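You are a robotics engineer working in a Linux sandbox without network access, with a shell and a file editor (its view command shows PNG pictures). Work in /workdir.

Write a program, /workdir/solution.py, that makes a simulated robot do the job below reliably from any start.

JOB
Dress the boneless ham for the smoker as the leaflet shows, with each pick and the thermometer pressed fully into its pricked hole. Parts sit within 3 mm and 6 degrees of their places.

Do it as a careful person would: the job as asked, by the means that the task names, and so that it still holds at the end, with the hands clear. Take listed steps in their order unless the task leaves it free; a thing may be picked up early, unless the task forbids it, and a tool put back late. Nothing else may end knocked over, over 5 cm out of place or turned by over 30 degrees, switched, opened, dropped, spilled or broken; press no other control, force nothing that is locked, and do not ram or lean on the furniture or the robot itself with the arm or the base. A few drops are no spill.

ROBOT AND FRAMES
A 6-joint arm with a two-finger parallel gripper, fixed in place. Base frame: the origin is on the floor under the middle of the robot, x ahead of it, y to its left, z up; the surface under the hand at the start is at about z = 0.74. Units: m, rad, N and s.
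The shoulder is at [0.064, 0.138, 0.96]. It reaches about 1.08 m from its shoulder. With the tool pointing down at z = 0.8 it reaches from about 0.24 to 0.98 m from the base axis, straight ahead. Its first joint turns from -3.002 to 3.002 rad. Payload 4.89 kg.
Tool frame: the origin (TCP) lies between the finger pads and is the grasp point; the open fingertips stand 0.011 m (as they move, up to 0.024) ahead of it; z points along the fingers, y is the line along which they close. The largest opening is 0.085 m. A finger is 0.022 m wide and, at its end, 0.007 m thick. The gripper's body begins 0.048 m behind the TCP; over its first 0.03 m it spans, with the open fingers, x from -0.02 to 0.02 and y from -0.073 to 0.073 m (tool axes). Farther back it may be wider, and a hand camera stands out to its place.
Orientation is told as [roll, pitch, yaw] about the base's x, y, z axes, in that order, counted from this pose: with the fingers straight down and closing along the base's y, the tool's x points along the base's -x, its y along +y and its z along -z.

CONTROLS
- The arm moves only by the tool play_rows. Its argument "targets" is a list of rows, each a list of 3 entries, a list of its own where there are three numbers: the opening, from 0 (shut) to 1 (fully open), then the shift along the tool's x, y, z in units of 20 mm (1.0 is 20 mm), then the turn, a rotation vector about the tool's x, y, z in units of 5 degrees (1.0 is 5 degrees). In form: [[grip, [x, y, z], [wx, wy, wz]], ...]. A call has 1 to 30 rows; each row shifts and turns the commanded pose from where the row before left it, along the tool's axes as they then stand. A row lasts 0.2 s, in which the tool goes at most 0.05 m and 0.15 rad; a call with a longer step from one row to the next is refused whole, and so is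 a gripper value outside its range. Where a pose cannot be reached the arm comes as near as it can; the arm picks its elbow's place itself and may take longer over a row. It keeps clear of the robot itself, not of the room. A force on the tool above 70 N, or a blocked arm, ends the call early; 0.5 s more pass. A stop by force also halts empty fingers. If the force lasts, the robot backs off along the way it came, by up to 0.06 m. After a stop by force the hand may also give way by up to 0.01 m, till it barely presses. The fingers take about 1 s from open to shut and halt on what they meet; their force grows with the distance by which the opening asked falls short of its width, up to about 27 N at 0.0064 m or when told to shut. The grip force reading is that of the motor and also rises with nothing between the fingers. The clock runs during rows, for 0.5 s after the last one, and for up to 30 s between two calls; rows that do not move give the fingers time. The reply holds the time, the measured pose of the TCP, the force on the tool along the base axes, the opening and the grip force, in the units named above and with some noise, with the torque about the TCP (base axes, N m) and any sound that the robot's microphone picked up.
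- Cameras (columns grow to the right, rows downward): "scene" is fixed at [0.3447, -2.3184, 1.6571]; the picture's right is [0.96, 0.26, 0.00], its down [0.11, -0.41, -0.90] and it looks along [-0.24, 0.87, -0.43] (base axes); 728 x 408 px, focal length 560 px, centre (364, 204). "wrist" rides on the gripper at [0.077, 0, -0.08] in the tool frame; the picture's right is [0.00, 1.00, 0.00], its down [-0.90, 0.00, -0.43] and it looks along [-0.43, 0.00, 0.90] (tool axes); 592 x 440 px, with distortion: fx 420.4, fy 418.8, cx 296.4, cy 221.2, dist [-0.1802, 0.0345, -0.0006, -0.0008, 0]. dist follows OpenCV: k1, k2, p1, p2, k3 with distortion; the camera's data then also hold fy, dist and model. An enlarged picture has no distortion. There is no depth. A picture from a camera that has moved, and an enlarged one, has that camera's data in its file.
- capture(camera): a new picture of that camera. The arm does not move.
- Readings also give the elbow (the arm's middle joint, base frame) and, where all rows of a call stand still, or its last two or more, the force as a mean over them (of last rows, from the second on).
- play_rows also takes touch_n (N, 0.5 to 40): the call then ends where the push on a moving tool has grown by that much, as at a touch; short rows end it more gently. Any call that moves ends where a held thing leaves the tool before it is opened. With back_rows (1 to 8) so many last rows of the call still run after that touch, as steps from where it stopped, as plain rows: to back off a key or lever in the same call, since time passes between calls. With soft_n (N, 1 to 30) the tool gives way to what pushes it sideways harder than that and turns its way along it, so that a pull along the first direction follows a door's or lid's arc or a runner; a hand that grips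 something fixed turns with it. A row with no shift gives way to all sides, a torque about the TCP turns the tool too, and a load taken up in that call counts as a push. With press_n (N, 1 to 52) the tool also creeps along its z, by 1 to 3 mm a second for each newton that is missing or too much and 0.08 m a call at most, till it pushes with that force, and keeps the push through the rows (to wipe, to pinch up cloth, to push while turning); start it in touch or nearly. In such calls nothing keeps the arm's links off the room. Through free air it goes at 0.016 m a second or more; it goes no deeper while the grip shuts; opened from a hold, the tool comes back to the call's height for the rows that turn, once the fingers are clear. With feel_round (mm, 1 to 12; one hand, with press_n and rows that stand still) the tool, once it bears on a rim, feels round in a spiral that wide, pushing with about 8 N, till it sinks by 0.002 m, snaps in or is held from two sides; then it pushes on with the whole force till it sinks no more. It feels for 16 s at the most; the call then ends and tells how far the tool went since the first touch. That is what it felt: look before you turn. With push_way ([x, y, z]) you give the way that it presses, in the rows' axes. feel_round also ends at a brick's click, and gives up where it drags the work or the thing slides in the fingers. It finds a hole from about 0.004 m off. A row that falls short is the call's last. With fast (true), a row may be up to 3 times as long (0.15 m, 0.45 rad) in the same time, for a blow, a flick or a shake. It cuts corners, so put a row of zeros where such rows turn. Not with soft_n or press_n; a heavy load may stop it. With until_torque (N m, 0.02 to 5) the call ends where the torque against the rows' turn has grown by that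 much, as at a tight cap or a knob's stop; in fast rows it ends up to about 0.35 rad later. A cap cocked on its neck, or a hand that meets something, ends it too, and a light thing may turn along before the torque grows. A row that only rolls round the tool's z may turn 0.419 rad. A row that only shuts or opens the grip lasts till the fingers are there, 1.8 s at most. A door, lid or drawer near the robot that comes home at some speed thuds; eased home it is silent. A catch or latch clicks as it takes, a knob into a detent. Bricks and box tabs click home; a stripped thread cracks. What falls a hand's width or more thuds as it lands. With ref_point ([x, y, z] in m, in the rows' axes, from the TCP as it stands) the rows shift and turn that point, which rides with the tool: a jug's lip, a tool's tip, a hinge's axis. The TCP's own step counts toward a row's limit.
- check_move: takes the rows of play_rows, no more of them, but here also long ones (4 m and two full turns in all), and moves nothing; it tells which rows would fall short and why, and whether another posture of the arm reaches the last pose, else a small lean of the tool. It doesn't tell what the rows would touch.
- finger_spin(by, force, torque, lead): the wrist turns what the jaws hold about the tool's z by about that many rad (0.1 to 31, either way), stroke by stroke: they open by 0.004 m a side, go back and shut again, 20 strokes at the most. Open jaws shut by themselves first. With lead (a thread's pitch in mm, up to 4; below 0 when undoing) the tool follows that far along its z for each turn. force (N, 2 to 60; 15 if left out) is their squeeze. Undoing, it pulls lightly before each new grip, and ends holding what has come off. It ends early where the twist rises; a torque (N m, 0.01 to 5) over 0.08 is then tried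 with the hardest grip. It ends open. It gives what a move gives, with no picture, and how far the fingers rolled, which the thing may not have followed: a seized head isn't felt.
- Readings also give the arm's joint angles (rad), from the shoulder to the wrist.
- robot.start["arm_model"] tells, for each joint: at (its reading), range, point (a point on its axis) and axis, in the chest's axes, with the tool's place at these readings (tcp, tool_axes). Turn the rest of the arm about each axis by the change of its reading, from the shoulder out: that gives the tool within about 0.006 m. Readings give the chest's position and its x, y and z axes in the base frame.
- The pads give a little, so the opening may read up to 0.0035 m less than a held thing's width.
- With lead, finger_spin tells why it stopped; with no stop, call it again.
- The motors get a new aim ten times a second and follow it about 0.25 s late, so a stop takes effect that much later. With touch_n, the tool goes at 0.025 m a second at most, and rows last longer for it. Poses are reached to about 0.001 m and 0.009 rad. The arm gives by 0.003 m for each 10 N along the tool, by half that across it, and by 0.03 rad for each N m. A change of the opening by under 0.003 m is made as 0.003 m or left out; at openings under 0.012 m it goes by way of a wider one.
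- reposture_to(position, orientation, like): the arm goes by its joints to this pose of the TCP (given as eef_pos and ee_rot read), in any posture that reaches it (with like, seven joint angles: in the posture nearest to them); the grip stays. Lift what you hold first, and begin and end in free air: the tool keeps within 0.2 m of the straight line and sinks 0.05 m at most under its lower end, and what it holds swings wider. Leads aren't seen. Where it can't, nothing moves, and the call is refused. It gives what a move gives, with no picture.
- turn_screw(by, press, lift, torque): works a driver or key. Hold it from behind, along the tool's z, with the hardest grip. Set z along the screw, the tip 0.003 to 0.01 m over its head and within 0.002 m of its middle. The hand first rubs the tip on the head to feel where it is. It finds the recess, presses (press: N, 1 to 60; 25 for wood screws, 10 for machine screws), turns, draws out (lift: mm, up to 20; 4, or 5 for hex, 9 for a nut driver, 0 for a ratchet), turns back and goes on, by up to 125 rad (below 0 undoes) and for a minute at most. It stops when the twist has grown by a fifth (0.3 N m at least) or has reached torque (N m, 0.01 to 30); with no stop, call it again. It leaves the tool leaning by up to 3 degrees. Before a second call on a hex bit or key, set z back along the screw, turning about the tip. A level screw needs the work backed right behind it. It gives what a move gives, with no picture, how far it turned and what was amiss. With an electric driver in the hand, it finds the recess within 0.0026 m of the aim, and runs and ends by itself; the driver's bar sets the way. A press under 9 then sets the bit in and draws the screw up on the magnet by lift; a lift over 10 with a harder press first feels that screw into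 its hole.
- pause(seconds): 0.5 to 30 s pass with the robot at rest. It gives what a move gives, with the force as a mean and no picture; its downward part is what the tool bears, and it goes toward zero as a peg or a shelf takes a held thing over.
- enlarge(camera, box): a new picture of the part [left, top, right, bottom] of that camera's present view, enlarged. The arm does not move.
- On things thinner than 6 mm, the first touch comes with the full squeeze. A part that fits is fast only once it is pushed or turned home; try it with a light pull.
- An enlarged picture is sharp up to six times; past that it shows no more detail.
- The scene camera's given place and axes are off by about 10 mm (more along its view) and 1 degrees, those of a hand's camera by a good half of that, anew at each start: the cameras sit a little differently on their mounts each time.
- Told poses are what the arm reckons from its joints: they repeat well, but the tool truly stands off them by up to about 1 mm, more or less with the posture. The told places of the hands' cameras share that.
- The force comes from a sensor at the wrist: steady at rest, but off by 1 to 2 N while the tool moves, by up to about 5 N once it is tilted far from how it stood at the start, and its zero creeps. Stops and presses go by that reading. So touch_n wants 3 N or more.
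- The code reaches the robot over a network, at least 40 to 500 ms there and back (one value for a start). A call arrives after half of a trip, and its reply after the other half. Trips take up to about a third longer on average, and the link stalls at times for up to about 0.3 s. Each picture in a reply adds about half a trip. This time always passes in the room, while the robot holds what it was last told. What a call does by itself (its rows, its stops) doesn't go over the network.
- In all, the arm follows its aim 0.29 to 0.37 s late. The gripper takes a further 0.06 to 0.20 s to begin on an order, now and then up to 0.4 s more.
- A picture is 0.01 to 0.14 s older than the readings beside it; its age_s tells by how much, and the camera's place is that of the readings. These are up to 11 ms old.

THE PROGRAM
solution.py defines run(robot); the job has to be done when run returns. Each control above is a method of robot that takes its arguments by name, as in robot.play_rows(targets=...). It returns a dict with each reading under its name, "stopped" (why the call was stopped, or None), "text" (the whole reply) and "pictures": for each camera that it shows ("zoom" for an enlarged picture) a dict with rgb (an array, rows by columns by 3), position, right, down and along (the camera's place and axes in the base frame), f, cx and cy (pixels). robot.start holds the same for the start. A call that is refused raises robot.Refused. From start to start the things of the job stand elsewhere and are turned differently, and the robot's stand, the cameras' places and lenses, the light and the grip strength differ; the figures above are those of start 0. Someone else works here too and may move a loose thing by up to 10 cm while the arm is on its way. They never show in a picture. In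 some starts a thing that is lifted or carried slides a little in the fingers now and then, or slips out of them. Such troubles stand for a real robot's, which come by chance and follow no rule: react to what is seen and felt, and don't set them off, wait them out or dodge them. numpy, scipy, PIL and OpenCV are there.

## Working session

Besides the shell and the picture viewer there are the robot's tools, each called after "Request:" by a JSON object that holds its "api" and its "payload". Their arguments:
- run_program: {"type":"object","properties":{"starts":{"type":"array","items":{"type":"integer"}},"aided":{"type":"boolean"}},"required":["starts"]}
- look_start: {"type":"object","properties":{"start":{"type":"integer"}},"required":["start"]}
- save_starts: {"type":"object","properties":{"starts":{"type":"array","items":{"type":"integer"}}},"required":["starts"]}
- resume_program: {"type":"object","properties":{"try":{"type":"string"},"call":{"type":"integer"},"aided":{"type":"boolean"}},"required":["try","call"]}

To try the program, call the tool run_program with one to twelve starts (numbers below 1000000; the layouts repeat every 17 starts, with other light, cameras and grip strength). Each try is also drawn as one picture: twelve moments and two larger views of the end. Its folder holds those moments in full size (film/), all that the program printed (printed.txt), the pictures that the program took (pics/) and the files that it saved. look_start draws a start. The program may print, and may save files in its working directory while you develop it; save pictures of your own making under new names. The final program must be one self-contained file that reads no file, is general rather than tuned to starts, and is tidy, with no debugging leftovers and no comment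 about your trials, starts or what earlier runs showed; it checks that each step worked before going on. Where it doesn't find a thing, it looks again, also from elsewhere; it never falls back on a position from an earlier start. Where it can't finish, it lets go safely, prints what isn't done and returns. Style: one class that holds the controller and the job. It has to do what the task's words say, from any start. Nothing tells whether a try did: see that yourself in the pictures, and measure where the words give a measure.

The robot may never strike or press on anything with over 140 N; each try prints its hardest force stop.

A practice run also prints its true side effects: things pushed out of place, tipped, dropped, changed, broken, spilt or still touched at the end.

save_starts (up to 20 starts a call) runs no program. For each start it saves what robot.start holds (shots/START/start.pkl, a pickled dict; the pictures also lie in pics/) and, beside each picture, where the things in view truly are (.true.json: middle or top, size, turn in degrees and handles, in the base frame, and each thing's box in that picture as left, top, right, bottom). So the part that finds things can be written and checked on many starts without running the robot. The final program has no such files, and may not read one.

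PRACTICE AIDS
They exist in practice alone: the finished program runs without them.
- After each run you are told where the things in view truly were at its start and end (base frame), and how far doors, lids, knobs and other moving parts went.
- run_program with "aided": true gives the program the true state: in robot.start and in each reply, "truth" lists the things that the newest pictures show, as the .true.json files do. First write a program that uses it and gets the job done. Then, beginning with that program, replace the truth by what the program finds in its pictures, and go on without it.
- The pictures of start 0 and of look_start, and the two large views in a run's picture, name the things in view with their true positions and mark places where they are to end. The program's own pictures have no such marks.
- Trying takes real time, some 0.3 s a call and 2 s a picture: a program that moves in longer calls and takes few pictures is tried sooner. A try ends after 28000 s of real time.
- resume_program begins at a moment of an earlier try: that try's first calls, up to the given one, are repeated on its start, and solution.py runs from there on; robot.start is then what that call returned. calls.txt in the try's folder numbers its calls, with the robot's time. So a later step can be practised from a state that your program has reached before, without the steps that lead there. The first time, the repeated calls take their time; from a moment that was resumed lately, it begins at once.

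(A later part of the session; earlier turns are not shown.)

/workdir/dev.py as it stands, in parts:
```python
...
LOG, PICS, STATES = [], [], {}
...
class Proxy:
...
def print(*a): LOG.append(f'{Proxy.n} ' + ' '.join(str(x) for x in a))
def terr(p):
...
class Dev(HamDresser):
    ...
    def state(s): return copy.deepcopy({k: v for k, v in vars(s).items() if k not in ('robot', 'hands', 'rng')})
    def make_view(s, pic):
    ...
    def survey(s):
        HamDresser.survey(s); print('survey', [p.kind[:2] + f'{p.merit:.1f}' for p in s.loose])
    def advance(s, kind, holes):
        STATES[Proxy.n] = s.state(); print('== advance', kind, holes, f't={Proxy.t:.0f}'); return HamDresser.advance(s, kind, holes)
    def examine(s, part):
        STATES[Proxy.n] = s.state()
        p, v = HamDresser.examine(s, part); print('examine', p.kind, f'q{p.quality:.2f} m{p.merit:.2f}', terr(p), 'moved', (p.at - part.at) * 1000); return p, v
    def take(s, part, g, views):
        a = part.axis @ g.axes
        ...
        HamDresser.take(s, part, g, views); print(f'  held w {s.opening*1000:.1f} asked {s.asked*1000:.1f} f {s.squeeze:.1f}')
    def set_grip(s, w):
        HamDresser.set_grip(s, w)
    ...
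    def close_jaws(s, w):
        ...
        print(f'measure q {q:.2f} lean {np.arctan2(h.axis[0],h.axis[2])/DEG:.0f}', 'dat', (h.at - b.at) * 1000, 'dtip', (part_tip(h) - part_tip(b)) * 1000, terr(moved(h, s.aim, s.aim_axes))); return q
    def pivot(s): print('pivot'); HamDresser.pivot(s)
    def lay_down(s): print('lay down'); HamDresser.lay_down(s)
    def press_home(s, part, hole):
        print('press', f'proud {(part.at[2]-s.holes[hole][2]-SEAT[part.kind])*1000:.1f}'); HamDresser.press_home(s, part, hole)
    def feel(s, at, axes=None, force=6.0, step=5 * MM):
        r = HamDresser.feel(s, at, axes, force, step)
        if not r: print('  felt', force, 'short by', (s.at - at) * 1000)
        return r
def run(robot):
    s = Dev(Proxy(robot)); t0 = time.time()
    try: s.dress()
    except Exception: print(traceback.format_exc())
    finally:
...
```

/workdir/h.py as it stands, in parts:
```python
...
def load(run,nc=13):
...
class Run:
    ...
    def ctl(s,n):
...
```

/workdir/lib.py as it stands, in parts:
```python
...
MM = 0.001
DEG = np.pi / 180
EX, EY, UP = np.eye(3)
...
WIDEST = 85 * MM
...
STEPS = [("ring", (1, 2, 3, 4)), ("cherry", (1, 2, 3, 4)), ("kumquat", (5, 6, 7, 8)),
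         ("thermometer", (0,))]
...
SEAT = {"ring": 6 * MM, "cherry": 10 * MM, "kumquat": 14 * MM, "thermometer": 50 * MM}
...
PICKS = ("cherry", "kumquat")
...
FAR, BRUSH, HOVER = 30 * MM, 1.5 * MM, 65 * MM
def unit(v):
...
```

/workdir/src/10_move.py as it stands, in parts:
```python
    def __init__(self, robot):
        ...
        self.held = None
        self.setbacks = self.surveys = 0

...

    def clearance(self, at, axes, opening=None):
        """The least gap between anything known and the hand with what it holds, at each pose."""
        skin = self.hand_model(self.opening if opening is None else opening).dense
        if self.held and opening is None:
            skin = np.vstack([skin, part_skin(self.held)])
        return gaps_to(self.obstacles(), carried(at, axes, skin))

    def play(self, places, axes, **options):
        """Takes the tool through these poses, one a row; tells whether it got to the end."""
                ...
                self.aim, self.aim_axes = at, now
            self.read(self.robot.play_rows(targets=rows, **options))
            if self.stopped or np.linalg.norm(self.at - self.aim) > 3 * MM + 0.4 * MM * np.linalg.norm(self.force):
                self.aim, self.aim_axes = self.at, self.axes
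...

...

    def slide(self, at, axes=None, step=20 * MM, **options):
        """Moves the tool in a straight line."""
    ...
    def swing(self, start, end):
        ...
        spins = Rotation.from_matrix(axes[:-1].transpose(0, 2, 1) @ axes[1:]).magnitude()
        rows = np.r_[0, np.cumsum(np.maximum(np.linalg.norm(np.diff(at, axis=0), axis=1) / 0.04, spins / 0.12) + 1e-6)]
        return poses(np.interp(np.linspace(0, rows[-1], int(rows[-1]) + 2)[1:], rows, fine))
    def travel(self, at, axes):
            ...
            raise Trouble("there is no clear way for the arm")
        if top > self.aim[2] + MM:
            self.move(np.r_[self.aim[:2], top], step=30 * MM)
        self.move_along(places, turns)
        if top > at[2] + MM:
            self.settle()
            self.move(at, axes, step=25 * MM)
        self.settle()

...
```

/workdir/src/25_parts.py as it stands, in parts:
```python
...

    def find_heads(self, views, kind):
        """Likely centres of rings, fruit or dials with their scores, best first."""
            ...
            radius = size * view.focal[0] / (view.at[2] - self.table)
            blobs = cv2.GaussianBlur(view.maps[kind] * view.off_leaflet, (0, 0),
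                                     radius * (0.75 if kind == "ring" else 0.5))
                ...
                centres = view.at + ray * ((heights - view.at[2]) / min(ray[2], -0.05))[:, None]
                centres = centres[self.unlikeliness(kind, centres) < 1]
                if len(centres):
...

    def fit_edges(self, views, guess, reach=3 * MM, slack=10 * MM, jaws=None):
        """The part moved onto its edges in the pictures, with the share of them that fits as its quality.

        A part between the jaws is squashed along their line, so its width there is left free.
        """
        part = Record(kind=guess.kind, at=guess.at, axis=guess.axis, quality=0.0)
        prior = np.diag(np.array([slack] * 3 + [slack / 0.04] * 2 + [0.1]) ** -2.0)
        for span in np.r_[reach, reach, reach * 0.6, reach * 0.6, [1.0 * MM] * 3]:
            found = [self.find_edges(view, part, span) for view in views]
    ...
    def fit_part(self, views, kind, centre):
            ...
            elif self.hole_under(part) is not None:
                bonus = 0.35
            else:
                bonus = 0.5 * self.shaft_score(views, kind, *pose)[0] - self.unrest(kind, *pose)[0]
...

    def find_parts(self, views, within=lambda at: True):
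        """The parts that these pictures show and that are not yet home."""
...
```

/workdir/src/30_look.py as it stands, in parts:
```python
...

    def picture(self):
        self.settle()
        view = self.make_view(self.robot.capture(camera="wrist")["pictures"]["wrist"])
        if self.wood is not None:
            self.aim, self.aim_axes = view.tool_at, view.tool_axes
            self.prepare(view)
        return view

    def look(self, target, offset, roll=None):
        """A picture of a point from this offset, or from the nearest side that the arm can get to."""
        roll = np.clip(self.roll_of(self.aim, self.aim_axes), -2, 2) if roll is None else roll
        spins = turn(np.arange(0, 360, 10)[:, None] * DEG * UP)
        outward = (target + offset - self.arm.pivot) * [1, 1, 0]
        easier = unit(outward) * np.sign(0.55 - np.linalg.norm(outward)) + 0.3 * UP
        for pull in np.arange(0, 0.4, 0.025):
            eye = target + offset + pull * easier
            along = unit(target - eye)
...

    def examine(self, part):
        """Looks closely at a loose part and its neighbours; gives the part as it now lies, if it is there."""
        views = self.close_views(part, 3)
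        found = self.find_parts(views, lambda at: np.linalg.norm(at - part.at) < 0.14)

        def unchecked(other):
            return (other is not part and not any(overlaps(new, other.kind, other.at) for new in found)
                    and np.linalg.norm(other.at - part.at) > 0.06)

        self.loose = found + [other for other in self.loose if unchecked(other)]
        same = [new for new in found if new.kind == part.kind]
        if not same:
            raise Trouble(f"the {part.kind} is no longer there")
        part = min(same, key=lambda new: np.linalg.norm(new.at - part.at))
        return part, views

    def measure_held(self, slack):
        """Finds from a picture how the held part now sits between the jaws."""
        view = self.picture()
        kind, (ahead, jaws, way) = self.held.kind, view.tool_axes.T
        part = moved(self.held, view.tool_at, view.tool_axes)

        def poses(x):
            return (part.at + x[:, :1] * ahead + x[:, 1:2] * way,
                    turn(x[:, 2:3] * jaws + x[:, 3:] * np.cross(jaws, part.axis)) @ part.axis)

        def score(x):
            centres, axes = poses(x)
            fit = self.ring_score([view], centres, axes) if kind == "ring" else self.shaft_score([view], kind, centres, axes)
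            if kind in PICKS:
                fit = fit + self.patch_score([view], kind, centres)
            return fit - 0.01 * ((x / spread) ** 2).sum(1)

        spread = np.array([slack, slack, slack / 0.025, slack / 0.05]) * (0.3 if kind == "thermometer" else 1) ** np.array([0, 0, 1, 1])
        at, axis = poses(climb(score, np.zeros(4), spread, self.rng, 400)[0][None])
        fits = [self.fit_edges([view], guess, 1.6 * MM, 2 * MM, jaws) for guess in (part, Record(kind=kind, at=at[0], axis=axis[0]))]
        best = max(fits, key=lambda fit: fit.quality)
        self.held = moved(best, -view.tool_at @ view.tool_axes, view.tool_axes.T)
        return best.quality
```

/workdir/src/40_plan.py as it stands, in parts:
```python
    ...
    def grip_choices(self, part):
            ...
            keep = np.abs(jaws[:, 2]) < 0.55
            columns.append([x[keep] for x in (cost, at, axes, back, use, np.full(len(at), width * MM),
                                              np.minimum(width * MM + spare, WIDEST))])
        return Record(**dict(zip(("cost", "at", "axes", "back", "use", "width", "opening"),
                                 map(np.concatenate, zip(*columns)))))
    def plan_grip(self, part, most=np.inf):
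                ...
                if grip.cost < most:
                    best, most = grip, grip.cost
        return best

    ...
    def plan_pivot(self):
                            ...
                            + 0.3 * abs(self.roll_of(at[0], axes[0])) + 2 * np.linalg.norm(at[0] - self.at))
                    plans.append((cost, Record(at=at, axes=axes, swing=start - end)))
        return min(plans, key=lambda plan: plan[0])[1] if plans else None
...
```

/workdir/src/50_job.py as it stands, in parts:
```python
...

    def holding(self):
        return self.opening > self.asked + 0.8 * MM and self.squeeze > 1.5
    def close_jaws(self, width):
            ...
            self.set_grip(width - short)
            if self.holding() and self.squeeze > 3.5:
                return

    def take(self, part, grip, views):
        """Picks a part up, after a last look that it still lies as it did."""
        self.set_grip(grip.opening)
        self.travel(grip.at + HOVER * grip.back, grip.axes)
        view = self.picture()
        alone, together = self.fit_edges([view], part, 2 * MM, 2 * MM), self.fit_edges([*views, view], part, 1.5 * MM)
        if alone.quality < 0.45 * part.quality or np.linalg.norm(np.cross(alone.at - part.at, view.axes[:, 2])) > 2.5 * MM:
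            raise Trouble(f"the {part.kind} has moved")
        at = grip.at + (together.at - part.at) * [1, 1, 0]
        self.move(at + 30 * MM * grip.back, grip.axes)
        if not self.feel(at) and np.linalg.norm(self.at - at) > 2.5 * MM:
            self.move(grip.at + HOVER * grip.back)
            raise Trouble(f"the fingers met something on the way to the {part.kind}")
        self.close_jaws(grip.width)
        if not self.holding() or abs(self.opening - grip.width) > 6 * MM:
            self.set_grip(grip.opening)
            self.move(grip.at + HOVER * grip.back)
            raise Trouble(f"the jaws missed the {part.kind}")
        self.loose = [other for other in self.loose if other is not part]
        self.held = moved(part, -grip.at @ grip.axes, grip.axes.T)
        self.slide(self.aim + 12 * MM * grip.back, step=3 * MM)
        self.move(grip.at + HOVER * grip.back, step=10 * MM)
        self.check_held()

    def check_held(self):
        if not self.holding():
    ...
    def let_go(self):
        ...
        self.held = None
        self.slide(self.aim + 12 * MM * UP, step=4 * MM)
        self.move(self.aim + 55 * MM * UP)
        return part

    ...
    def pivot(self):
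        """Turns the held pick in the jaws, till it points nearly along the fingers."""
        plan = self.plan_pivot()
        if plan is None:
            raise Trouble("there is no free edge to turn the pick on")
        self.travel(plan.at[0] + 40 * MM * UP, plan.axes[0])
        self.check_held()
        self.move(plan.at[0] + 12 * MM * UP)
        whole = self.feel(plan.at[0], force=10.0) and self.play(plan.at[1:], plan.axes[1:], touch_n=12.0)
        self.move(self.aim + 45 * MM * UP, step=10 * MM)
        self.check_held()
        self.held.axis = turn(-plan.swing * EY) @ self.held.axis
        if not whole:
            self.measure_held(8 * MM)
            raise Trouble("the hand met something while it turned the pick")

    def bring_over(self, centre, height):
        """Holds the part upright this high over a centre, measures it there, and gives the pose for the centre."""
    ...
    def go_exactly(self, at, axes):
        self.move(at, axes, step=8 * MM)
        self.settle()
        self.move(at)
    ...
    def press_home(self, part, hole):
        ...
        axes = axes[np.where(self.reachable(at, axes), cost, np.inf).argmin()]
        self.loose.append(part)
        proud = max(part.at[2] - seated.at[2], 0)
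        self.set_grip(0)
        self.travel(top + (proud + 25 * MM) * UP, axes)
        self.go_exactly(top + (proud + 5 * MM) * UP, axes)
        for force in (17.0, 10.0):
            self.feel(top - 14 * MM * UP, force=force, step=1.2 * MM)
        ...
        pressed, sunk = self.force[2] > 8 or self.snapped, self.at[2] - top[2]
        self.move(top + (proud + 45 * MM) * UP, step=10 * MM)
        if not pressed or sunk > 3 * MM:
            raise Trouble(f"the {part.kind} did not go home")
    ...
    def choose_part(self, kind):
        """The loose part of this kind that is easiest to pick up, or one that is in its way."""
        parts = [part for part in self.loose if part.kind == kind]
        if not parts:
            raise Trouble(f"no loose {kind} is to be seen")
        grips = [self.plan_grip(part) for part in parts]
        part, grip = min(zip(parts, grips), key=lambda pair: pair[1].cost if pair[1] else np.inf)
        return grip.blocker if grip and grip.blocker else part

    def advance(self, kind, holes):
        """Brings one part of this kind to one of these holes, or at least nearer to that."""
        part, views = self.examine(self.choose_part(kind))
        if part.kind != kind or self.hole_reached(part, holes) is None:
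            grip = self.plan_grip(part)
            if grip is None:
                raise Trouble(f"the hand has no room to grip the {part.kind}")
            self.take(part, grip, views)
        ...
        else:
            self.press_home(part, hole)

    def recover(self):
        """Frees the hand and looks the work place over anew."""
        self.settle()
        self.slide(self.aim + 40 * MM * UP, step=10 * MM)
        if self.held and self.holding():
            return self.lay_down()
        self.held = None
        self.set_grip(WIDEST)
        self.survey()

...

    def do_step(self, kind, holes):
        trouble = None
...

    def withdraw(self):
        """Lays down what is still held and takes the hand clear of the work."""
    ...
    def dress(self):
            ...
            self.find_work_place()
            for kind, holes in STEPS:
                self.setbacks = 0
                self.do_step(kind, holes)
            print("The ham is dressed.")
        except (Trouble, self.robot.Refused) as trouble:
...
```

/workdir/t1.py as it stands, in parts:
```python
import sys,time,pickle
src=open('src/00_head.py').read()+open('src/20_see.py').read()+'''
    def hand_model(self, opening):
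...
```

```bash
cd /workdir; python - <<'EOF'
def sub(path,old,new,count=1):
    s=open(path).read(); assert old in s,(path,old[:60]); open(path,'w').write(s.replace(old,new,count))
def between(path,a,b,new):
    s=open(path).read(); i=s.index(a); j=s.index(b,i) if b else len(s); open(path,'w').write(s[:i]+new+s[j:])
M='src/10_move.py'
between(M,"    def clearance(","    def play(",'''    def clearance(self, at, axes, opening=None):
        """The least gap at each pose between anything known and the hand, as it is or empty at this opening."""
        skin = self.hand_model(max(self.opening, self.asked) if opening is None else opening).dense
        if self.held and opening is None:
            skin = np.vstack([skin, part_skin(self.held)])
        return gaps_to(self.obstacles(), carried(at, axes, skin))

''')
between(M,"    def slide(","    def set_grip(",'''    def line(self, at, axes=None, step=20 * MM):
        """Poses on a straight line from the present aim."""
        spin = np.zeros(3) if axes is None else Rotation.from_matrix(self.aim_axes.T @ axes).as_rotvec()
        count = int(max(np.linalg.norm(at - self.aim) / step, np.linalg.norm(spin) / 0.1)) + 1
        shares = np.arange(1, count + 1)[:, None] / count
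        return self.aim + shares * (at - self.aim), self.aim_axes @ turn(shares * spin)

    def move(self, at, axes=None, step=20 * MM):
        """A straight move that is not meant to meet anything."""
        self.move_along(*self.line(at, axes, step))

    def feel(self, at, axes=None, force=6.0, step=5 * MM):
        """A slow straight move that ends at a touch; tells whether it met nothing."""
        return self.play(*self.line(at, axes, step), touch_n=force)

    def lift(self, way=UP, height=HOVER):
        """Draws the hand straight back, slowly at first."""
        rises = np.r_[2, 5, 9, 15, 24:height / MM - 5:12, height / MM][:, None] * MM
        self.move_along(self.aim + rises * way, np.tile(self.aim_axes, (len(rises), 1, 1)))

    def move_along(self, places, axes):
        if not self.play([*places, places[-1]], [*axes, axes[-1]]):
            if self.stopped or np.linalg.norm(self.at - places[-1]) > 15 * MM:
                raise Trouble(self.stopped or "the arm fell short")

''')
sub(M,"/ 0.04, spins / 0.12)","/ 0.045, spins / 0.135)")
between(M,"        if top > self.aim[2] + MM:\n",None,'''        rises = np.linspace(self.aim[2], top, int((top - self.aim[2]) / 0.04) + 2)
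        sinks = np.linspace(top, at[2], int((top - at[2]) / 0.03) + 2)
        rises = [np.r_[self.aim[:2], z] for z in [*rises[1:], top]] if top > self.aim[2] + MM else []
        sinks = [np.r_[at[:2], z] for z in sinks] if top > at[2] + MM else []
        self.move_along([*rises, *places, *sinks], [*[self.aim_axes] * len(rises), *turns, *[axes] * len(sinks)])
''')
sub(M,'''            self.read(self.robot.play_rows(targets=rows, **options))
''','''            self.read(self.robot.play_rows(targets=rows, **options))
''')
P='src/25_parts.py'
sub(P,'''    def find_heads(self, views, kind):''','''    def unexplained(self, view, kind, known):
        """The colour map for a kind, without the leaflet's drawings and the known parts of a like colour."""
        image = view.maps[kind] * view.off_leaflet
        for part in known:
            if part.kind == kind or (part.kind, kind) == ("ring", "kumquat"):
                outline = cv2.convexHull(self.project(view, part_skin(part, 8 * MM))[0].astype(np.int32))
                covered = cv2.fillConvexPoly(np.zeros_like(image), outline, 1 if part.kind == kind else 0.45)
                image = np.maximum(image - cv2.dilate(covered, np.ones((5, 5))), 0)
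        return image

    def find_heads(self, views, kind, known, within):''')
sub(P,"cv2.GaussianBlur(view.maps[kind] * view.off_leaflet, (0, 0),","cv2.GaussianBlur(self.unexplained(view, kind, known), (0, 0),")
sub(P,"centres = centres[self.unlikeliness(kind, centres) < 1]","centres = centres[(self.unlikeliness(kind, centres) < 1) & within(centres)]")
sub(P,"def fit_edges(self, views, guess, reach=3 * MM, slack=10 * MM, jaws=None):","def fit_edges(self, views, guess, reach=3 * MM, slack=10 * MM, firm=None, jaws=None):")
sub(P,'''        A part between the jaws is squashed along their line, so its width there is left free.
''','''        It is held firm along one direction if that is given, and may be squashed along the line of the jaws.
''')
sub(P,'''        for span in np.r_[reach, reach,''','''        if firm is not None:
            prior[:3, :3] += np.outer(firm, firm) / (0.1 * MM) ** 2
        for span in np.r_[reach, reach,''')
sub(P,"                bonus = 0.35\n","                bonus = part.quality - 0.45\n")
between(P,"    def find_parts(",None,'''    def find_parts(self, views, middle=None):
        """The parts that these pictures show, near this middle or anywhere, and that are not yet home."""
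        def within(centres):
            return middle is None or np.linalg.norm(centres - middle, axis=-1) < 0.14

        parts = []
        for kind, holes in STEPS:
            wanted, found = len(self.missing(kind, holes)), []
            for at, score in self.find_heads(views, kind, [*self.home.values(), *parts], within) if wanted else []:
                others = [*self.home.values(), *parts, *found]
                if sum(part.merit > 1.25 for part in found) < wanted and not any(overlaps(p, kind, at) for p in others):
                    part = self.fit_part(views, kind, at)
                    part.merit += 0.5 * score
                    if part.merit > 0.88 and not any(overlaps(other, kind, part.at) for other in others):
                        found.append(part)
            parts += sorted(found, key=lambda part: -part.merit)[:wanted]
        return parts
''')
L='src/30_look.py'
between(L,"    def picture(","    def look(",'''    def picture(self):
        """A picture from the hand's camera with the arm at rest."""
        for _ in range(4):
            before = self.at
            reply = self.robot.capture(camera="wrist")
            self.read(reply)
            if np.linalg.norm(self.at - before) < 0.8 * MM:
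                break
        view = self.make_view(reply["pictures"]["wrist"])
        self.aim, self.aim_axes = self.at, self.axes
        if self.wood is not None:
            self.aim, self.aim_axes = view.tool_at, view.tool_axes
            self.prepare(view)
        return view

''')
between(L,"    def examine(",None,'''    def examine(self, part):
        """Looks closely at a loose part and its neighbours; gives the part as it now lies, and the pictures."""
        views = self.close_views(part, 3)
        found = self.find_parts(views, part.at)
        unseen = [other for other in self.loose if np.linalg.norm(other.at - part.at) > 0.03
                  and not any(overlaps(new, other.kind, other.at) for new in found)
                  and self.may_be_there(views, other)]
        self.loose = []
        for kind, holes in STEPS:
            self.loose += [other for other in found + unseen if other.kind == kind][:len(self.missing(kind, holes))]
        same = [new for new in found if new.kind == part.kind]
        if not same:
            raise Trouble(f"the {part.kind} is no longer there")
        return min(same, key=lambda new: np.linalg.norm(new.at - part.at)), views

    def may_be_there(self, views, part):
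        """False where the pictures show a part's place well, and it is empty."""
        showing = [view for view in views if self.visible(view, part_skin(part, 8 * MM)).mean() > 0.6]
        return len(showing) < 2 or self.fit_edges(showing, part, 2 * MM, 2 * MM).quality > 0.3

    def measure_held(self, slack):
        """Finds from a picture how the held part now sits between the jaws; gives the quality of the fit."""
        view = self.picture()
        kind, (ahead, jaws, way) = self.held.kind, view.tool_axes.T
        part = moved(self.held, view.tool_at, view.tool_axes)
        sight = unit(part.at - view.at)
        spread = slack * np.array([1, 1, 40, 20] if kind in PICKS else [1, 1, 12, 6])

        def poses(x):
            return (part.at + x[:, :1] * ahead + x[:, 1:2] * way,
                    turn(x[:, 2:3] * jaws + x[:, 3:] * np.cross(jaws, part.axis)) @ part.axis)

        def score(x):
            centres, axes = poses(x)
            if kind == "ring":
                fit = self.ring_score([view], centres, axes)
            else:
                fit = self.shaft_score([view], kind, centres, axes) + (kind in PICKS) * self.patch_score([view], kind, centres)
            return fit - 0.01 * ((x / spread) ** 2).sum(1)

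        (at,), (axis,) = poses(climb(score, np.zeros(4), spread, self.rng, 400)[0][None])
        guesses = [part, Record(kind=kind, at=at - sight * ((at - part.at) @ sight), axis=axis)]
        best = max((self.fit_edges([view], guess, 1.6 * MM, 2 * MM, sight, jaws) for guess in guesses),
                   key=lambda fit: fit.quality)
        if np.linalg.norm(best.at - part.at) > 1.5 * MM:
            best = self.fit_edges([view], best, MM, 2 * MM, jaws=jaws)
        self.held = moved(best, -view.tool_at @ view.tool_axes, view.tool_axes.T)
        return best.quality

    def find_released(self, part, hole):
        """Where the part just let go at this hole has come to rest."""
        view = self.picture()
        heights = [0] if part.kind == "ring" else np.arange(0, part.at[2] - self.holes[hole, 2] - SEAT[part.kind], 4 * MM)
        fits = [self.fit_edges([view], Record(kind=part.kind, at=self.holes[hole] + (SEAT[part.kind] + height) * UP, axis=-UP),
                               2.5 * MM, 3 * MM, UP if part.kind == "ring" else unit((part.at - view.at) * [1, 1, 0]))
                for height in heights]
        best = max(fits, key=lambda fit: fit.quality)
        if best.quality > 0.5 and self.hole_reached(best, [hole]) is not None:
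            self.loose.append(best)
            return best
        self.loose.append(part)
        return self.examine(part)[0]

    def inspect(self):
        """Checks in two pictures that all that was placed is still so; what is not counts as loose again."""
        self.asked = WIDEST
        views = [self.look(self.ham.at, turn(UP * self.ham.yaw) @ [x, -0.04, 0.25]) for x in (-0.09, 0.09)]
        for (kind, hole), part in list(self.home.items()):
            fit = self.fit_edges(views, part, 2 * MM, 3 * MM)
            off = fit.at - self.holes[hole] - SEAT[kind] * UP
            if fit.quality < 0.35 or np.linalg.norm(off[:2]) > 2.5 * MM or abs(off[2]) > 3.5 * MM:
                del self.home[kind, hole]
                self.loose.append(part)
''')
N='src/40_plan.py'
sub(N,"                    best, most = grip, grip.cost\n","                    best, most = grip, grip.cost - 0.3\n")
sub(N,"plans.append((cost, Record(at=at, axes=axes, swing=start - end)))","plans.append((cost, (at, axes)))")
J='src/50_job.py'
between(J,"    def feel(","    def holding(","")
sub(J,"self.squeeze > 3.5","self.squeeze > 2.5")
between(J,"    def take(","    def check_held(",'''    def take(self, part, grip, views):
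        """Picks a part up, after a last look that it still lies as it did."""
        self.asked = grip.opening
        self.travel(grip.at + HOVER * grip.back, grip.axes)
        view = self.picture()
        alone = self.fit_edges([view], part, 2 * MM, 2 * MM, unit(part.at - view.at))
        if alone.quality < 0.45 * part.quality or np.linalg.norm(alone.at - part.at) > 2.5 * MM:
            raise Trouble(f"the {part.kind} has moved")
        at = grip.at + (self.fit_edges([*views, view], part, 1.5 * MM).at - part.at) * [1, 1, 0]
        if not self.feel(at, grip.axes) and np.linalg.norm(self.at - at) > 2.5 * MM:
            self.lift(grip.back)
            raise Trouble(f"the fingers met something on the way to the {part.kind}")
        reached = self.at
        self.close_jaws(grip.width)
        if not self.holding() or abs(self.opening - grip.width) > 6 * MM:
            self.set_grip(grip.opening)
            self.lift(grip.back)
            raise Trouble(f"the jaws missed the {part.kind}")
        self.loose = [other for other in self.loose if other is not part]
        self.held = moved(part, (at - reached - grip.at) @ grip.axes, grip.axes.T)
        self.held.at[1] = -grip.station * self.held.axis[1]
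        self.lift(grip.back)
        self.check_held()

''')
sub(J,'''        self.slide(self.aim + 12 * MM * UP, step=4 * MM)
        self.move(self.aim + 55 * MM * UP)
''','''        self.lift()
''')
between(J,"        plan = self.plan_pivot()","    def bring_over(",'''        plan = self.plan_pivot()
        if plan is None:
            raise Trouble("there is no free edge to turn the pick on")
        at, axes = plan
        self.travel(at[0] + 20 * MM * UP, axes[0])
        self.check_held()
        self.play([*self.line(at[0], step=4 * MM)[0][:-1], *at], [*self.line(at[0], axes[0], 4 * MM)[1][:-1], *axes], touch_n=12.0)
        swing = Rotation.from_matrix(axes[0].T @ self.axes).as_rotvec()[1]
        self.held.axis = turn(-swing * EY) @ self.held.axis
        self.lift(height=40 * MM)
        self.check_held()
        if self.held.axis[2] < np.cos(50 * DEG):
            raise Trouble("the hand met something while it turned the pick")

''')
sub(J,'''        self.settle()
        self.move(at)
''','''        self.aim = self.at
''')
sub(J,'''        self.move(at, axes, step=8 * MM)
''','''        """Goes to a pose, and counts the next move from where the tool has truly come to rest."""
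        self.move(at, axes, step=8 * MM)
''')
sub(J,"self.set_grip(0)\n        self.travel(top + (proud + 25 * MM) * UP, axes)\n        self.go_exactly(top + (proud + 5 * MM) * UP, axes)\n",
      "self.asked = 0.0\n        self.travel(top + (proud + 15 * MM) * UP, axes)\n        self.set_grip(0)\n        self.go_exactly(top + (proud + 4 * MM) * UP, axes)\n")
sub(J,"        self.move(top + (proud + 45 * MM) * UP, step=10 * MM)\n","        self.lift(height=proud + 40 * MM)\n")
between(J,"        parts = [part for part in self.loose if part.kind == kind]","    def advance(",'''        parts = [part for part in self.loose if part.kind == kind]
        on_ham = [part for part in self.loose if part.at[2] > self.ham.at[2] and np.linalg.norm(part.at - self.ham.at) < 0.14]
        if on_ham:
            return on_ham[0]
        if not parts:
            raise Trouble(f"no loose {kind} is to be seen")
        best, most = parts[self.rng.integers(len(parts))], np.inf
        for part in parts:
            grip = self.plan_grip(part, most)
            if grip:
                best, most = grip.blocker or part, grip.cost - 0.3
        return best

''')
sub(J,'''            self.loose.append(part)
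            part, _ = self.examine(part)
''','''            part = self.find_released(part, holes[0])
''')
sub(J,"        self.slide(self.aim + 40 * MM * UP, step=10 * MM)\n","        self.lift(height=30 * MM)\n")
sub(J,"        self.set_grip(WIDEST)\n        self.survey()","        self.asked = WIDEST\n        self.survey()")
between(J,"    def do_step(","    def withdraw(",'''    def do_steps(self):
        """Works through the leaflet in its order, checking the ham after each step."""
        trouble = None
        while self.tries < 60 and self.setbacks < 8:
            try:
                if trouble:
                    self.recover()
                    trouble = None
                kind, holes = next((step for step in STEPS if self.missing(*step)), STEPS[-1])
                self.tries += 1
                if self.missing(kind, holes):
                    self.advance(kind, self.missing(kind, holes))
                if not self.missing(kind, holes):
                    self.inspect()
                    if not any(self.missing(*step) for step in STEPS):
                        return
            except Trouble as new:
                trouble = new
                self.setbacks += 1
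                print(f"Trying again: {new}.")
        raise Trouble("too many tries have failed")

''')
sub(J,'''            for kind, holes in STEPS:
                self.setbacks = 0
                self.do_step(kind, holes)
''','''            self.do_steps()
''')
sub(J,'''        else:
            self.press_home(part, hole)
''','''        else:
            self.press_home(part, hole)
        self.setbacks = 0
''')
sub(M,"self.setbacks = self.surveys = 0","self.tries = self.setbacks = self.surveys = 0")
sub(N,'''np.full(len(at), width * MM),
''','''np.full(len(at), width * MM),
                                              np.full(len(at), station * MM),
''')
sub(N,'"use", "width", "opening")','"use", "width", "station", "opening")')
D='dev.py'
sub(D,"def run(robot):\n    s = Dev(Proxy(robot)); t0 = time.time()\n    try: s.dress()\n    except Exception: print(traceback.format_exc())",
'''MAXT = 6
ONLY = {}
class Abort(BaseException): pass
def run(robot):
    s = Dev(Proxy(robot)); t0 = time.time()
    for k, v in ONLY.items():
        if np.linalg.norm(np.array(k) - s.at) < 0.002: Dev.skip = v
    try: s.dress()
    except BaseException: print(traceback.format_exc()[-900:])''')
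sub(D,"    def pivot(s):",'''    skip = (); troubles = 0
    def choose_part(s, kind): return HamDresser.choose_part(s, kind)
    def recover(s):
        s.troubles += 1
        if s.troubles > MAXT: raise Abort()
        HamDresser.recover(s)
    def do_steps(s):
        mine = [st for st in STEPS if st[0] not in s.skip]; rest = [st for st in STEPS if st[0] in s.skip]
        STEPS[:] = mine + rest; s.n_mine = len(mine); HamDresser.do_steps(s)
    def inspect(s):
        STATES[Proxy.n] = s.state()
        n = len(s.home); HamDresser.inspect(s); print('inspect', n, '->', len(s.home))
        if s.skip and not any(s.missing(*st) for st in STEPS[:s.n_mine]): raise Abort()
    def find_released(s, part, hole):
        STATES[Proxy.n] = s.state()
        p = HamDresser.find_released(s, part, hole); print('released', f'q{p.quality:.2f}', 'off', (p.at - s.holes[hole] - SEAT[p.kind] * UP) * 1000, 'letgo', (part.at - s.holes[hole] - SEAT[p.kind] * UP) * 1000, terr(p)); return p
    def go_exactly(s, at, axes):
        HamDresser.go_exactly(s, at, axes); print('  exact', (s.at - at) * 1000)
    def pivot(s):''')
sub(D,"        if not r: print('  felt', force, 'short by', (s.at - at) * 1000)","        print('  feel', force, r, (s.at - at) * 1000, 'F', s.force)")
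EOF
python - <<'EOF'
import pickle
for s in range(17): print(s,[round(x,4) for x in pickle.load(open(f'/workdir/shots/{s}/start.pkl','rb'))['eef_pos']],end='; ')
EOF
```

```text
0 [0.5471, 0.1214, 1.0374]; 1 [0.4212, 0.2081, 1.0834]; 2 [0.5587, 0.0472, 1.1338]; 3 [0.4866, 0.4036, 1.0857]; 4 [0.2321, 0.4509, 1.0329]; 5 [0.3347, 0.464, 1.0468]; 6 [0.5066, 0.2813, 1.096]; 7 [0.1243, 0.4635, 1.0689]; 8 [0.2457, 0.4254, 1.0366]; 9 [0.5706, -0.1618, 1.0562]; 10 [0.5598, 0.0339, 1.0281]; 11 [0.5595, -0.0359, 1.098]; 12 [0.2299, 0.4608, 1.0508]; 13 [0.1426, 0.5302, 1.0371]; 14 [0.1603, 0.5876, 1.116]; 15 [0.4402, 0.2503, 1.086]; 16 [0.4363, 0.3533, 1.0667]; 
```

```bash
cd /workdir; cat > ed.py <<'EOF'
def sub(path,old,new,count=1):
    s=open(path).read(); assert old in s,(path,old[:60]); open(path,'w').write(s.replace(old,new,count))
def between(path,a,b,new):
    s=open(path).read(); i=s.index(a); j=s.index(b,i) if b else len(s); open(path,'w').write(s[:i]+new+s[j:])
H,M,S,P,L,N,J,D='src/00_head.py','src/10_move.py','src/20_see.py','src/25_parts.py','src/30_look.py','src/40_plan.py','src/50_job.py','dev.py'
EOF
cat > only.py <<'EOF'
import sys,pickle
# usage: only.py 11:c 4:k ...  -> writes solution.py with dev tail restricted to these kinds
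K={'r':'ring','c':'cherry','k':'kumquat','t':'thermometer'}; O={}
for a in sys.argv[1:]:
    s,k=a.split(':'); O[tuple(pickle.load(open(f'shots/{s}/start.pkl','rb'))['eef_pos'])]=tuple(v for kk,v in K.items() if kk not in k)
import os; os.system('./build.sh dev.py'); open('solution.py','a').write(f'ONLY = {O}\n')
EOF
python - <<'EOF'
from ed import *
between(L,"    def search_ham(","    def on_board(",'''    def search_ham(self):
        """Looks down along arcs round the arm's foot, from the start outward, till the ham shows."""
        start = bearing(self.at - self.arm.pivot)
        for far, turned in itertools.product((0.6, 0.8, 0.4), np.array([0, 30, -30, 60, -60, 90, -90]) * DEG):
            spot = np.r_[(self.arm.pivot + far * heading(start + turned))[:2], TABLE_HEIGHT]
            view = self.look(spot, 0.53 * UP, roll=0)
            if self.find_ham(view):
                return view
        raise Trouble("the ham is not to be seen")

''')
EOF
python only.py 11:c 4:k 2:t 5:c 8:k 6:t 1:t 13:r; python -c "import solution"; export OMP_NUM_THREADS=1; cat > t14.py <<'EOF'
from h import *
r=Run('012_start11'); h=r.ctl(343); h.loose=[]
for yaw in (0,45,90,135,-45): print(yaw,h.roll_of(h.ham.at+0.2*UP,hand_axes(yaw*DEG,25*DEG)))
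ns=[k for k in r.pics if k<=327][-3:]; W=[r.view(k) for k in ns]; t=time.time(); print([(p.kind,p.merit) for p in h.find_parts(W,h.holes[4])],time.time()-t)
for k,p in h.home.items(): f=h.fit_edges(W[:2],p,2*MM,3*MM); print(k,f.quality,(f.at-p.at)*1000)
h=r.ctl(607); v=r.view(607); h.picture=lambda:v; print(h.measure_held(0.003),h.held.at*1000,h.held.axis*100)
EOF
python t14.py
```

```text
0 0.36365642864926495
45 -0.2377990721665688
90 -0.8940686247041909
135 -1.7043696446243979
-45 1.040219794195259
[] 1.5645527839660645
('ring', 1) 0.8484848737716675 [-0.1 -0.3  0.6]
('ring', 2) 0.8539325594902039 [-0.1 -0.2  0.7]
('ring', 3) 0.853210985660553 [-0.2 -0.1  0.7]
('ring', 4) 0.8410079479217529 [-0.1  0.   0.1]
0.7551244497299194 [-0.7  0.  17.7] [53.  -3.8 84.7]
```

Request:
{"api": "run_program", "payload": {"starts": [11,4,2,5,8,6,1,13], "aided": true}}

```text
start 11: the program ran to its end; ended at 3 s after 2 calls; force stops 0; side effects: none; picture: runs/013_start11/film.png
truly, at the start (base frame, m): pineapple ring middle [0.269, 0.59, 0.758], turned -2.0 degrees; pineapple ring middle [0.258, 0.431, 0.758], turned -104.0 degrees; pineapple ring middle [0.12, 0.517, 0.758], turned -79.0 degrees; cherry pick middle [0.492, 0.132, 0.764], turned -175.0 degrees; cherry pick middle [0.685, -0.003, 0.752], turned 78.0 degrees; cherry pick middle [0.417, 0.12, 0.752], turned 126.0 degrees; cherry pick middle [0.717, 0.299, 0.764], turned 42.0 degrees; kumquat pick middle [0.501, 0.085, 0.752], turned -26.0 degrees; kumquat pick middle [0.741, 0.093, 0.762], turned -80.0 degrees; kumquat pick middle [0.723, 0.034, 0.752], turned -150.0 degrees; kumquat pick middle [0.719, 0.363, 0.752], turned 35.0 degrees; meat thermometer middle [0.579, 0.009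, 0.757], turned -83.0 degrees
truly, at the end (base frame, m): pineapple ring middle [0.269, 0.59, 0.758], turned -2.0 degrees; pineapple ring middle [0.258, 0.431, 0.758], turned -104.0 degrees; pineapple ring middle [0.12, 0.517, 0.758], turned -79.0 degrees; cherry pick middle [0.492, 0.132, 0.764], turned -175.0 degrees; cherry pick middle [0.685, -0.003, 0.752], turned 78.0 degrees; cherry pick middle [0.417, 0.12, 0.752], turned 126.0 degrees; cherry pick middle [0.717, 0.299, 0.764], turned 42.0 degrees; kumquat pick middle [0.501, 0.085, 0.752], turned -26.0 degrees; kumquat pick middle [0.741, 0.093, 0.762], turned -80.0 degrees; kumquat pick middle [0.723, 0.034, 0.752], turned -150.0 degrees; kumquat pick middle [0.719, 0.363, 0.752], turned 35.0 degrees; meat thermometer middle [0.579, 0.009, 0.757], turned -83.0 degrees

start 4: the program ran to its end; ended at 4 s after 2 calls; force stops 0; side effects: none; picture: runs/013_start4/film.png
truly, at the start (base frame, m): pineapple ring middle [0.32, 0.641, 0.758], turned -106.0 degrees; pineapple ring middle [0.213, 0.706, 0.758], turned -157.0 degrees; pineapple ring middle [0.179, 0.521, 0.758], turned 160.0 degrees; pineapple ring middle [0.113, 0.659, 0.758], turned -60.0 degrees; cherry pick middle [0.501, 0.109, 0.764], turned -160.0 degrees; cherry pick middle [0.432, 0.193, 0.764], turned 5.0 degrees; cherry pick middle [0.546, 0.305, 0.792], turned -45.0 degrees; cherry pick middle [0.66, 0.268, 0.764], turned -25.0 degrees; kumquat pick middle [0.598, 0.229, 0.762], turned -42.0 degrees; kumquat pick middle [0.592, 0.127, 0.764], turned -27.0 degrees; kumquat pick middle [0.409, 0.157, 0.752], turned -123.0 degrees; kumquat pick middle [0.702, 0.372, 0.752], turned 33.0 degrees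; meat thermometer middle [0.659, 0.132, 0.758], turned -168.0 degrees; boneless ham middle [0.394, 0.429, 0.797], turned -45.0 degrees; carving board middle [0.387, 0.422, 0.773], turned -45.0 degrees; ham garnish leaflet middle [0.591, 0.636, 0.873], turned -41.0 degrees
truly, at the end (base frame, m): pineapple ring middle [0.32, 0.641, 0.758], turned -106.0 degrees; pineapple ring middle [0.213, 0.706, 0.758], turned -157.0 degrees; pineapple ring middle [0.179, 0.521, 0.758], turned 160.0 degrees; pineapple ring middle [0.113, 0.659, 0.758], turned -60.0 degrees; cherry pick middle [0.501, 0.109, 0.764], turned -160.0 degrees; cherry pick middle [0.432, 0.193, 0.764], turned 5.0 degrees; cherry pick middle [0.546, 0.305, 0.792], turned -45.0 degrees; cherry pick middle [0.66, 0.268, 0.764], turned -25.0 degrees; kumquat pick middle [0.598, 0.229, 0.762], turned -42.0 degrees; kumquat pick middle [0.592, 0.127, 0.764], turned -27.0 degrees; kumquat pick middle [0.409, 0.157, 0.752], turned -123.0 degrees; kumquat pick middle [0.702, 0.372, 0.752], turned 33.0 degrees; meat thermometer middle [0.659, 0.132, 0.758], turned -168.0 degrees; boneless ham middle [0.394, 0.429, 0.797], turned -45.0 degrees

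start 2: the program ran to its end; ended at 3 s after 2 calls; force stops 0; side effects: none; picture: runs/013_start2/film.png
truly, at the start (base frame, m): pineapple ring middle [0.202, 0.665, 0.758], turned -9.0 degrees; pineapple ring middle [0.153, 0.467, 0.758], turned 11.0 degrees; pineapple ring middle [0.041, 0.591, 0.758], turned 9.0 degrees; cherry pick middle [0.544, 0.092, 0.764], turned -142.0 degrees; cherry pick middle [0.437, 0.123, 0.764], turned -155.0 degrees; cherry pick middle [0.383, 0.144, 0.764], turned 103.0 degrees; cherry pick middle [0.614, 0.333, 0.764], turned -59.0 degrees; kumquat pick middle [0.596, 0.044, 0.751], turned 54.0 degrees; kumquat pick middle [0.651, 0.116, 0.751], turned -128.0 degrees; kumquat pick middle [0.516, 0.049, 0.762], turned 39.0 degrees; kumquat pick middle [0.662, 0.238, 0.762], turned -123.0 degrees; meat thermometer middle [0.554, 0.251, 0.799], turned -32.0 degrees
truly, at the end (base frame, m): pineapple ring middle [0.202, 0.665, 0.758], turned -9.0 degrees; pineapple ring middle [0.153, 0.467, 0.758], turned 11.0 degrees; cherry pick middle [0.544, 0.092, 0.764], turned -142.0 degrees; cherry pick middle [0.437, 0.123, 0.764], turned -155.0 degrees; cherry pick middle [0.383, 0.144, 0.764], turned 103.0 degrees; cherry pick middle [0.614, 0.333, 0.764], turned -59.0 degrees; kumquat pick middle [0.596, 0.044, 0.751], turned 54.0 degrees; kumquat pick middle [0.651, 0.116, 0.751], turned -128.0 degrees; kumquat pick middle [0.516, 0.049, 0.762], turned 39.0 degrees; kumquat pick middle [0.662, 0.238, 0.762], turned -123.0 degrees; meat thermometer middle [0.554, 0.251, 0.799], turned -32.0 degrees

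start 5: the program ran to its end; ended at 4 s after 2 calls; force stops 0; side effects: none; picture: runs/013_start5/film.png
truly, at the start (base frame, m): pineapple ring middle [0.284, 0.68, 0.758], turned -45.0 degrees; pineapple ring middle [0.154, 0.804, 0.757], turned 175.0 degrees; pineapple ring middle [0.173, 0.554, 0.758], turned -147.0 degrees; pineapple ring middle [0.125, 0.646, 0.758], turned -121.0 degrees; cherry pick middle [0.461, 0.291, 0.792], turned -45.0 degrees; cherry pick middle [0.455, 0.169, 0.752], turned 99.0 degrees; cherry pick middle [0.568, 0.206, 0.764], turned -64.0 degrees; cherry pick middle [0.669, 0.326, 0.764], turned -61.0 degrees; kumquat pick middle [0.534, 0.149, 0.762], turned 14.0 degrees; kumquat pick middle [0.351, 0.254, 0.752], turned 66.0 degrees; kumquat pick middle [0.67, 0.191, 0.75], turned -119.0 degrees; kumquat pick middle [0.62, 0.435, 0.762], turned 29.0 degrees; meat thermometer middle [0.474, 0.246, 0.758], turned 51.0 degrees; boneless ham middle [0.394, 0.5, 0.797], turned -45.0 degrees; carving board middle [0.387, 0.493, 0.773], turned -45.0 degrees; ham garnish leaflet middle [0.624, 0.652, 0.873], turned -45.0 degrees
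truly, at the end (base frame, m): pineapple ring middle [0.284, 0.68, 0.758], turned -45.0 degrees; pineapple ring middle [0.154, 0.804, 0.757], turned 175.0 degrees; pineapple ring middle [0.173, 0.554, 0.758], turned -147.0 degrees; pineapple ring middle [0.125, 0.646, 0.758], turned -121.0 degrees; cherry pick middle [0.461, 0.291, 0.792], turned -45.0 degrees; cherry pick middle [0.455, 0.169, 0.752], turned 99.0 degrees; cherry pick middle [0.568, 0.206, 0.764], turned -64.0 degrees; cherry pick middle [0.669, 0.326, 0.764], turned -61.0 degrees; kumquat pick middle [0.534, 0.149, 0.762], turned 14.0 degrees; kumquat pick middle [0.351, 0.254, 0.752], turned 66.0 degrees; kumquat pick middle [0.67, 0.191, 0.75], turned -119.0 degrees; kumquat pick middle [0.62, 0.435, 0.762], turned 29.0 degrees; meat thermometer middle [0.474, 0.246, 0.758], turned 51.0 degrees; boneless ham middle [0.394, 0.5, 0.797], turned -45.0 degrees; carving board middle [0.387, 0.493, 0.773], turned -45.0 degrees; ham garnish leaflet middle [0.624, 0.652, 0.873], turned -45.0 degrees

start 8: the program ran to its end; ended at 4 s after 2 calls; force stops 0; side effects: none; picture: runs/013_start8/film.png
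truly, at the start (base frame, m): pineapple ring middle [0.284, 0.61, 0.758], turned -45.0 degrees; pineapple ring middle [0.218, 0.707, 0.758], turned -33.0 degrees; pineapple ring middle [0.159, 0.482, 0.758], turned -64.0 degrees; pineapple ring middle [0.077, 0.627, 0.758], turned -81.0 degrees; cherry pick middle [0.39, 0.166, 0.752], turned 68.0 degrees; cherry pick middle [0.39, 0.244, 0.764], turned 135.0 degrees; cherry pick middle [0.454, 0.258, 0.764], turned 139.0 degrees; cherry pick middle [0.709, 0.24, 0.764], turned 162.0 degrees; kumquat pick middle [0.549, 0.132, 0.764], turned 41.0 degrees; kumquat pick middle [0.476, 0.065, 0.752], turned -111.0 degrees; kumquat pick middle [0.636, 0.351, 0.762], turned -144.0 degrees; meat thermometer middle [0.66, 0.122, 0.757], turned 9.0 degrees; boneless ham middle [0.394, 0.429, 0.797], turned -45.0 degrees; carving board middle [0.387, 0.422, 0.773], turned -45.0 degrees; ham garnish leaflet middle [0.57, 0.648, 0.873], turned -43.0 degrees
truly, at the end (base frame, m): pineapple ring middle [0.284, 0.61, 0.758], turned -45.0 degrees; pineapple ring middle [0.218, 0.707, 0.758], turned -33.0 degrees; pineapple ring middle [0.159, 0.482, 0.758], turned -64.0 degrees; pineapple ring middle [0.077, 0.627, 0.758], turned -81.0 degrees; cherry pick middle [0.39, 0.166, 0.752], turned 68.0 degrees; cherry pick middle [0.39, 0.244, 0.764], turned 135.0 degrees; cherry pick middle [0.454, 0.258, 0.764], turned 139.0 degrees; cherry pick middle [0.709, 0.24, 0.764], turned 162.0 degrees; kumquat pick middle [0.549, 0.132, 0.764], turned 41.0 degrees; kumquat pick middle [0.532, 0.24, 0.764], turned 119.0 degrees; kumquat pick middle [0.476, 0.065, 0.752], turned -111.0 degrees; kumquat pick middle [0.636, 0.351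, 0.762], turned -144.0 degrees; meat thermometer middle [0.66, 0.122, 0.757], turned 9.0 degrees; boneless ham middle [0.394, 0.429, 0.797], turned -45.0 degrees; ham garnish leaflet middle [0.57, 0.648, 0.873], turned -43.0 degrees

start 6: the program ran to its end; ended at 3 s after 2 calls; force stops 0; side effects: none; picture: runs/013_start6/film.png
truly, at the start (base frame, m): pineapple ring middle [0.243, 0.473, 0.758], turned -51.0 degrees; pineapple ring middle [0.273, 0.687, 0.756], turned 171.0 degrees; cherry pick middle [0.543, 0.029, 0.764], turned 95.0 degrees; cherry pick middle [0.369, 0.111, 0.752], turned 44.0 degrees; cherry pick middle [0.484, 0.055, 0.764], turned -152.0 degrees; cherry pick middle [0.662, 0.264, 0.764], turned -95.0 degrees; kumquat pick middle [0.563, 0.086, 0.764], turned -58.0 degrees; kumquat pick middle [0.394, 0.136, 0.764], turned 70.0 degrees; kumquat pick middle [0.701, 0.062, 0.75], turned -146.0 degrees; kumquat pick middle [0.71, 0.122, 0.752], turned -19.0 degrees; meat thermometer middle [0.548, 0.146, 0.805], turned 103.0 degrees; boneless ham middle [0.394, 0.359, 0.797], turned -45.0 degrees; carving board middle [0.387, 0.351, 0.773], turned -45.0 degrees; ham garnish leaflet middle [0.636, 0.522, 0.873], turned -43.0 degrees
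truly, at the end (base frame, m): pineapple ring middle [0.326, 0.572, 0.758], turned -36.0 degrees; pineapple ring middle [0.243, 0.473, 0.758], turned -51.0 degrees; pineapple ring middle [0.273, 0.687, 0.756], turned 171.0 degrees; cherry pick middle [0.543, 0.029, 0.764], turned 95.0 degrees; cherry pick middle [0.369, 0.111, 0.752], turned 44.0 degrees; cherry pick middle [0.484, 0.055, 0.764], turned -152.0 degrees; cherry pick middle [0.662, 0.264, 0.764], turned -95.0 degrees; kumquat pick middle [0.563, 0.086, 0.764], turned -58.0 degrees; kumquat pick middle [0.394, 0.136, 0.764], turned 70.0 degrees; kumquat pick middle [0.701, 0.062, 0.75], turned -146.0 degrees; kumquat pick middle [0.71, 0.122, 0.752], turned -19.0 degrees; meat thermometer middle [0.548, 0.146, 0.805], turned 103.0 degrees; ham garnish leaflet middle [0.636, 0.522, 0.873], turned -43.0 degrees; boneless ham middle [0.394, 0.359, 0.797], turned -45.0 degrees

start 1: the program ran to its end; ended at 3 s after 2 calls; force stops 0; side effects: none; picture: runs/013_start1/film.png
truly, at the start (base frame, m): pineapple ring middle [0.329, 0.531, 0.758], turned 140.0 degrees; pineapple ring middle [0.226, 0.583, 0.758], turned -82.0 degrees; pineapple ring middle [0.184, 0.468, 0.758], turned 103.0 degrees; cherry pick middle [0.5, 0.046, 0.752], turned -144.0 degrees; cherry pick middle [0.506, 0.117, 0.764], turned 35.0 degrees; cherry pick middle [0.652, 0.199, 0.792], turned -45.0 degrees; cherry pick middle [0.733, 0.275, 0.764], turned -120.0 degrees; kumquat pick middle [0.656, 0.058, 0.762], turned 111.0 degrees; kumquat pick middle [0.593, 0.004, 0.762], turned -177.0 degrees; kumquat pick middle [0.714, 0.028, 0.764], turned -179.0 degrees; kumquat pick middle [0.769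, 0.122, 0.764], turned -61.0 degrees; meat thermometer middle [0.834, 0.006, 0.751], turned -82.0 degrees; boneless ham middle [0.5, 0.323, 0.797], turned -45.0 degrees; carving board middle [0.493, 0.316, 0.773], turned -45.0 degrees
truly, at the end (base frame, m): pineapple ring middle [0.414, 0.619, 0.756], turned 66.0 degrees; pineapple ring middle [0.329, 0.531, 0.758], turned 140.0 degrees; pineapple ring middle [0.226, 0.583, 0.758], turned -82.0 degrees; pineapple ring middle [0.184, 0.468, 0.758], turned 103.0 degrees; cherry pick middle [0.5, 0.046, 0.752], turned -144.0 degrees; cherry pick middle [0.506, 0.117, 0.764], turned 35.0 degrees; cherry pick middle [0.652, 0.199, 0.792], turned -45.0 degrees; cherry pick middle [0.733, 0.275, 0.764], turned -120.0 degrees; kumquat pick middle [0.656, 0.058, 0.762], turned 111.0 degrees; kumquat pick middle [0.593, 0.004, 0.762], turned -177.0 degrees; kumquat pick middle [0.714, 0.028, 0.764], turned -179.0 degrees; kumquat pick middle [0.769, 0.122, 0.764], turned -61.0 degrees; meat thermometer middle [0.834, 0.006, 0.751], turned -82.0 degrees; boneless ham middle [0.5, 0.323, 0.797], turned -45.0 degrees; ham garnish leaflet middle [0.724, 0.52, 0.873], turned -53.0 degrees; carving board middle [0.493, 0.316, 0.773], turned -45.0 degrees

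start 13: the program ran to its end; ended at 4 s after 2 calls; force stops 0; side effects: none; picture: runs/013_start13/film.png
truly, at the start (base frame, m): pineapple ring middle [0.355, 0.68, 0.758], turned -45.0 degrees; pineapple ring middle [0.361, 0.807, 0.757], turned -115.0 degrees; pineapple ring middle [0.164, 0.57, 0.757], turned -53.0 degrees; pineapple ring middle [0.216, 0.738, 0.758], turned 109.0 degrees; cherry pick middle [0.678, 0.13, 0.752], turned 57.0 degrees; cherry pick middle [0.746, 0.204, 0.75], turned -146.0 degrees; cherry pick middle [0.551, 0.211, 0.764], turned -114.0 degrees; cherry pick middle [0.5, 0.653, 0.764], turned 50.0 degrees; kumquat pick middle [0.539, 0.185, 0.752], turned 111.0 degrees; kumquat pick middle [0.437, 0.249, 0.752], turned 20.0 degrees; meat thermometer middle [0.622, 0.172, 0.763], turned -106.0 degrees; boneless ham middle [0.465, 0.5, 0.797], turned -45.0 degrees
truly, at the end (base frame, m): pineapple ring middle [0.355, 0.68, 0.758], turned -45.0 degrees; pineapple ring middle [0.361, 0.807, 0.757], turned -115.0 degrees; pineapple ring middle [0.164, 0.57, 0.757], turned -53.0 degrees; pineapple ring middle [0.216, 0.738, 0.758], turned 109.0 degrees; cherry pick middle [0.678, 0.13, 0.752], turned 57.0 degrees; cherry pick middle [0.746, 0.204, 0.75], turned -146.0 degrees; cherry pick middle [0.551, 0.211, 0.764], turned -114.0 degrees; cherry pick middle [0.5, 0.653, 0.764], turned 50.0 degrees; kumquat pick middle [0.539, 0.185, 0.752], turned 111.0 degrees; kumquat pick middle [0.437, 0.249, 0.752], turned 20.0 degrees; meat thermometer middle [0.622, 0.172, 0.763], turned -106.0 degrees
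```

```bash
cd /workdir; cat runs/013_start11/log.txt | tail -12; python - <<'EOF'
import pickle
s=pickle.load(open('/workdir/shots/1/start.pkl','rb')); print(list(s.keys())); p=s['pictures']['wrist']; print({k:v for k,v in p.items() if k!='rgb'})
EOF
```

```text
  File "solution.py", line 1026, in look
    return self.picture()
           ~~~~~~~~~~~~^^
  File "solution.py", line 1000, in picture
    self.read(reply)
    ~~~~~~~~~^^^^^^^
  File "solution.py", line 348, in read
    self.at = np.array(reply["eef_pos"], float)
                       ~~~~~^^^^^^^^^^^
KeyError: 'eef_pos'

2 end t=2 real 4 cpu 1
['stopped', 'text', 'time_s', 'eef_pos', 'ee_rot', 'ft_force', 'wrist_torque', 'grip_width', 'finger_force', 'joint angles', 'elbow', 'chest position', 'chest axes', 'pictures', 'arm_model']
{'position': array([0.3449, 0.2091, 1.1631]), 'right': array([-0.0023,  1.    , -0.0017]), 'down': array([0.9019, 0.0028, 0.4319]), 'along': array([ 4.319e-01, -5.000e-04, -9.019e-01]), 'f': 420.4, 'cx': 296.4, 'cy': 221.2, 'fy': 418.8, 'dist': array([-0.1802,  0.0345, -0.0006, -0.0008,  0.    ]), 'model': 'radial', 'age_s': 0.033}
```

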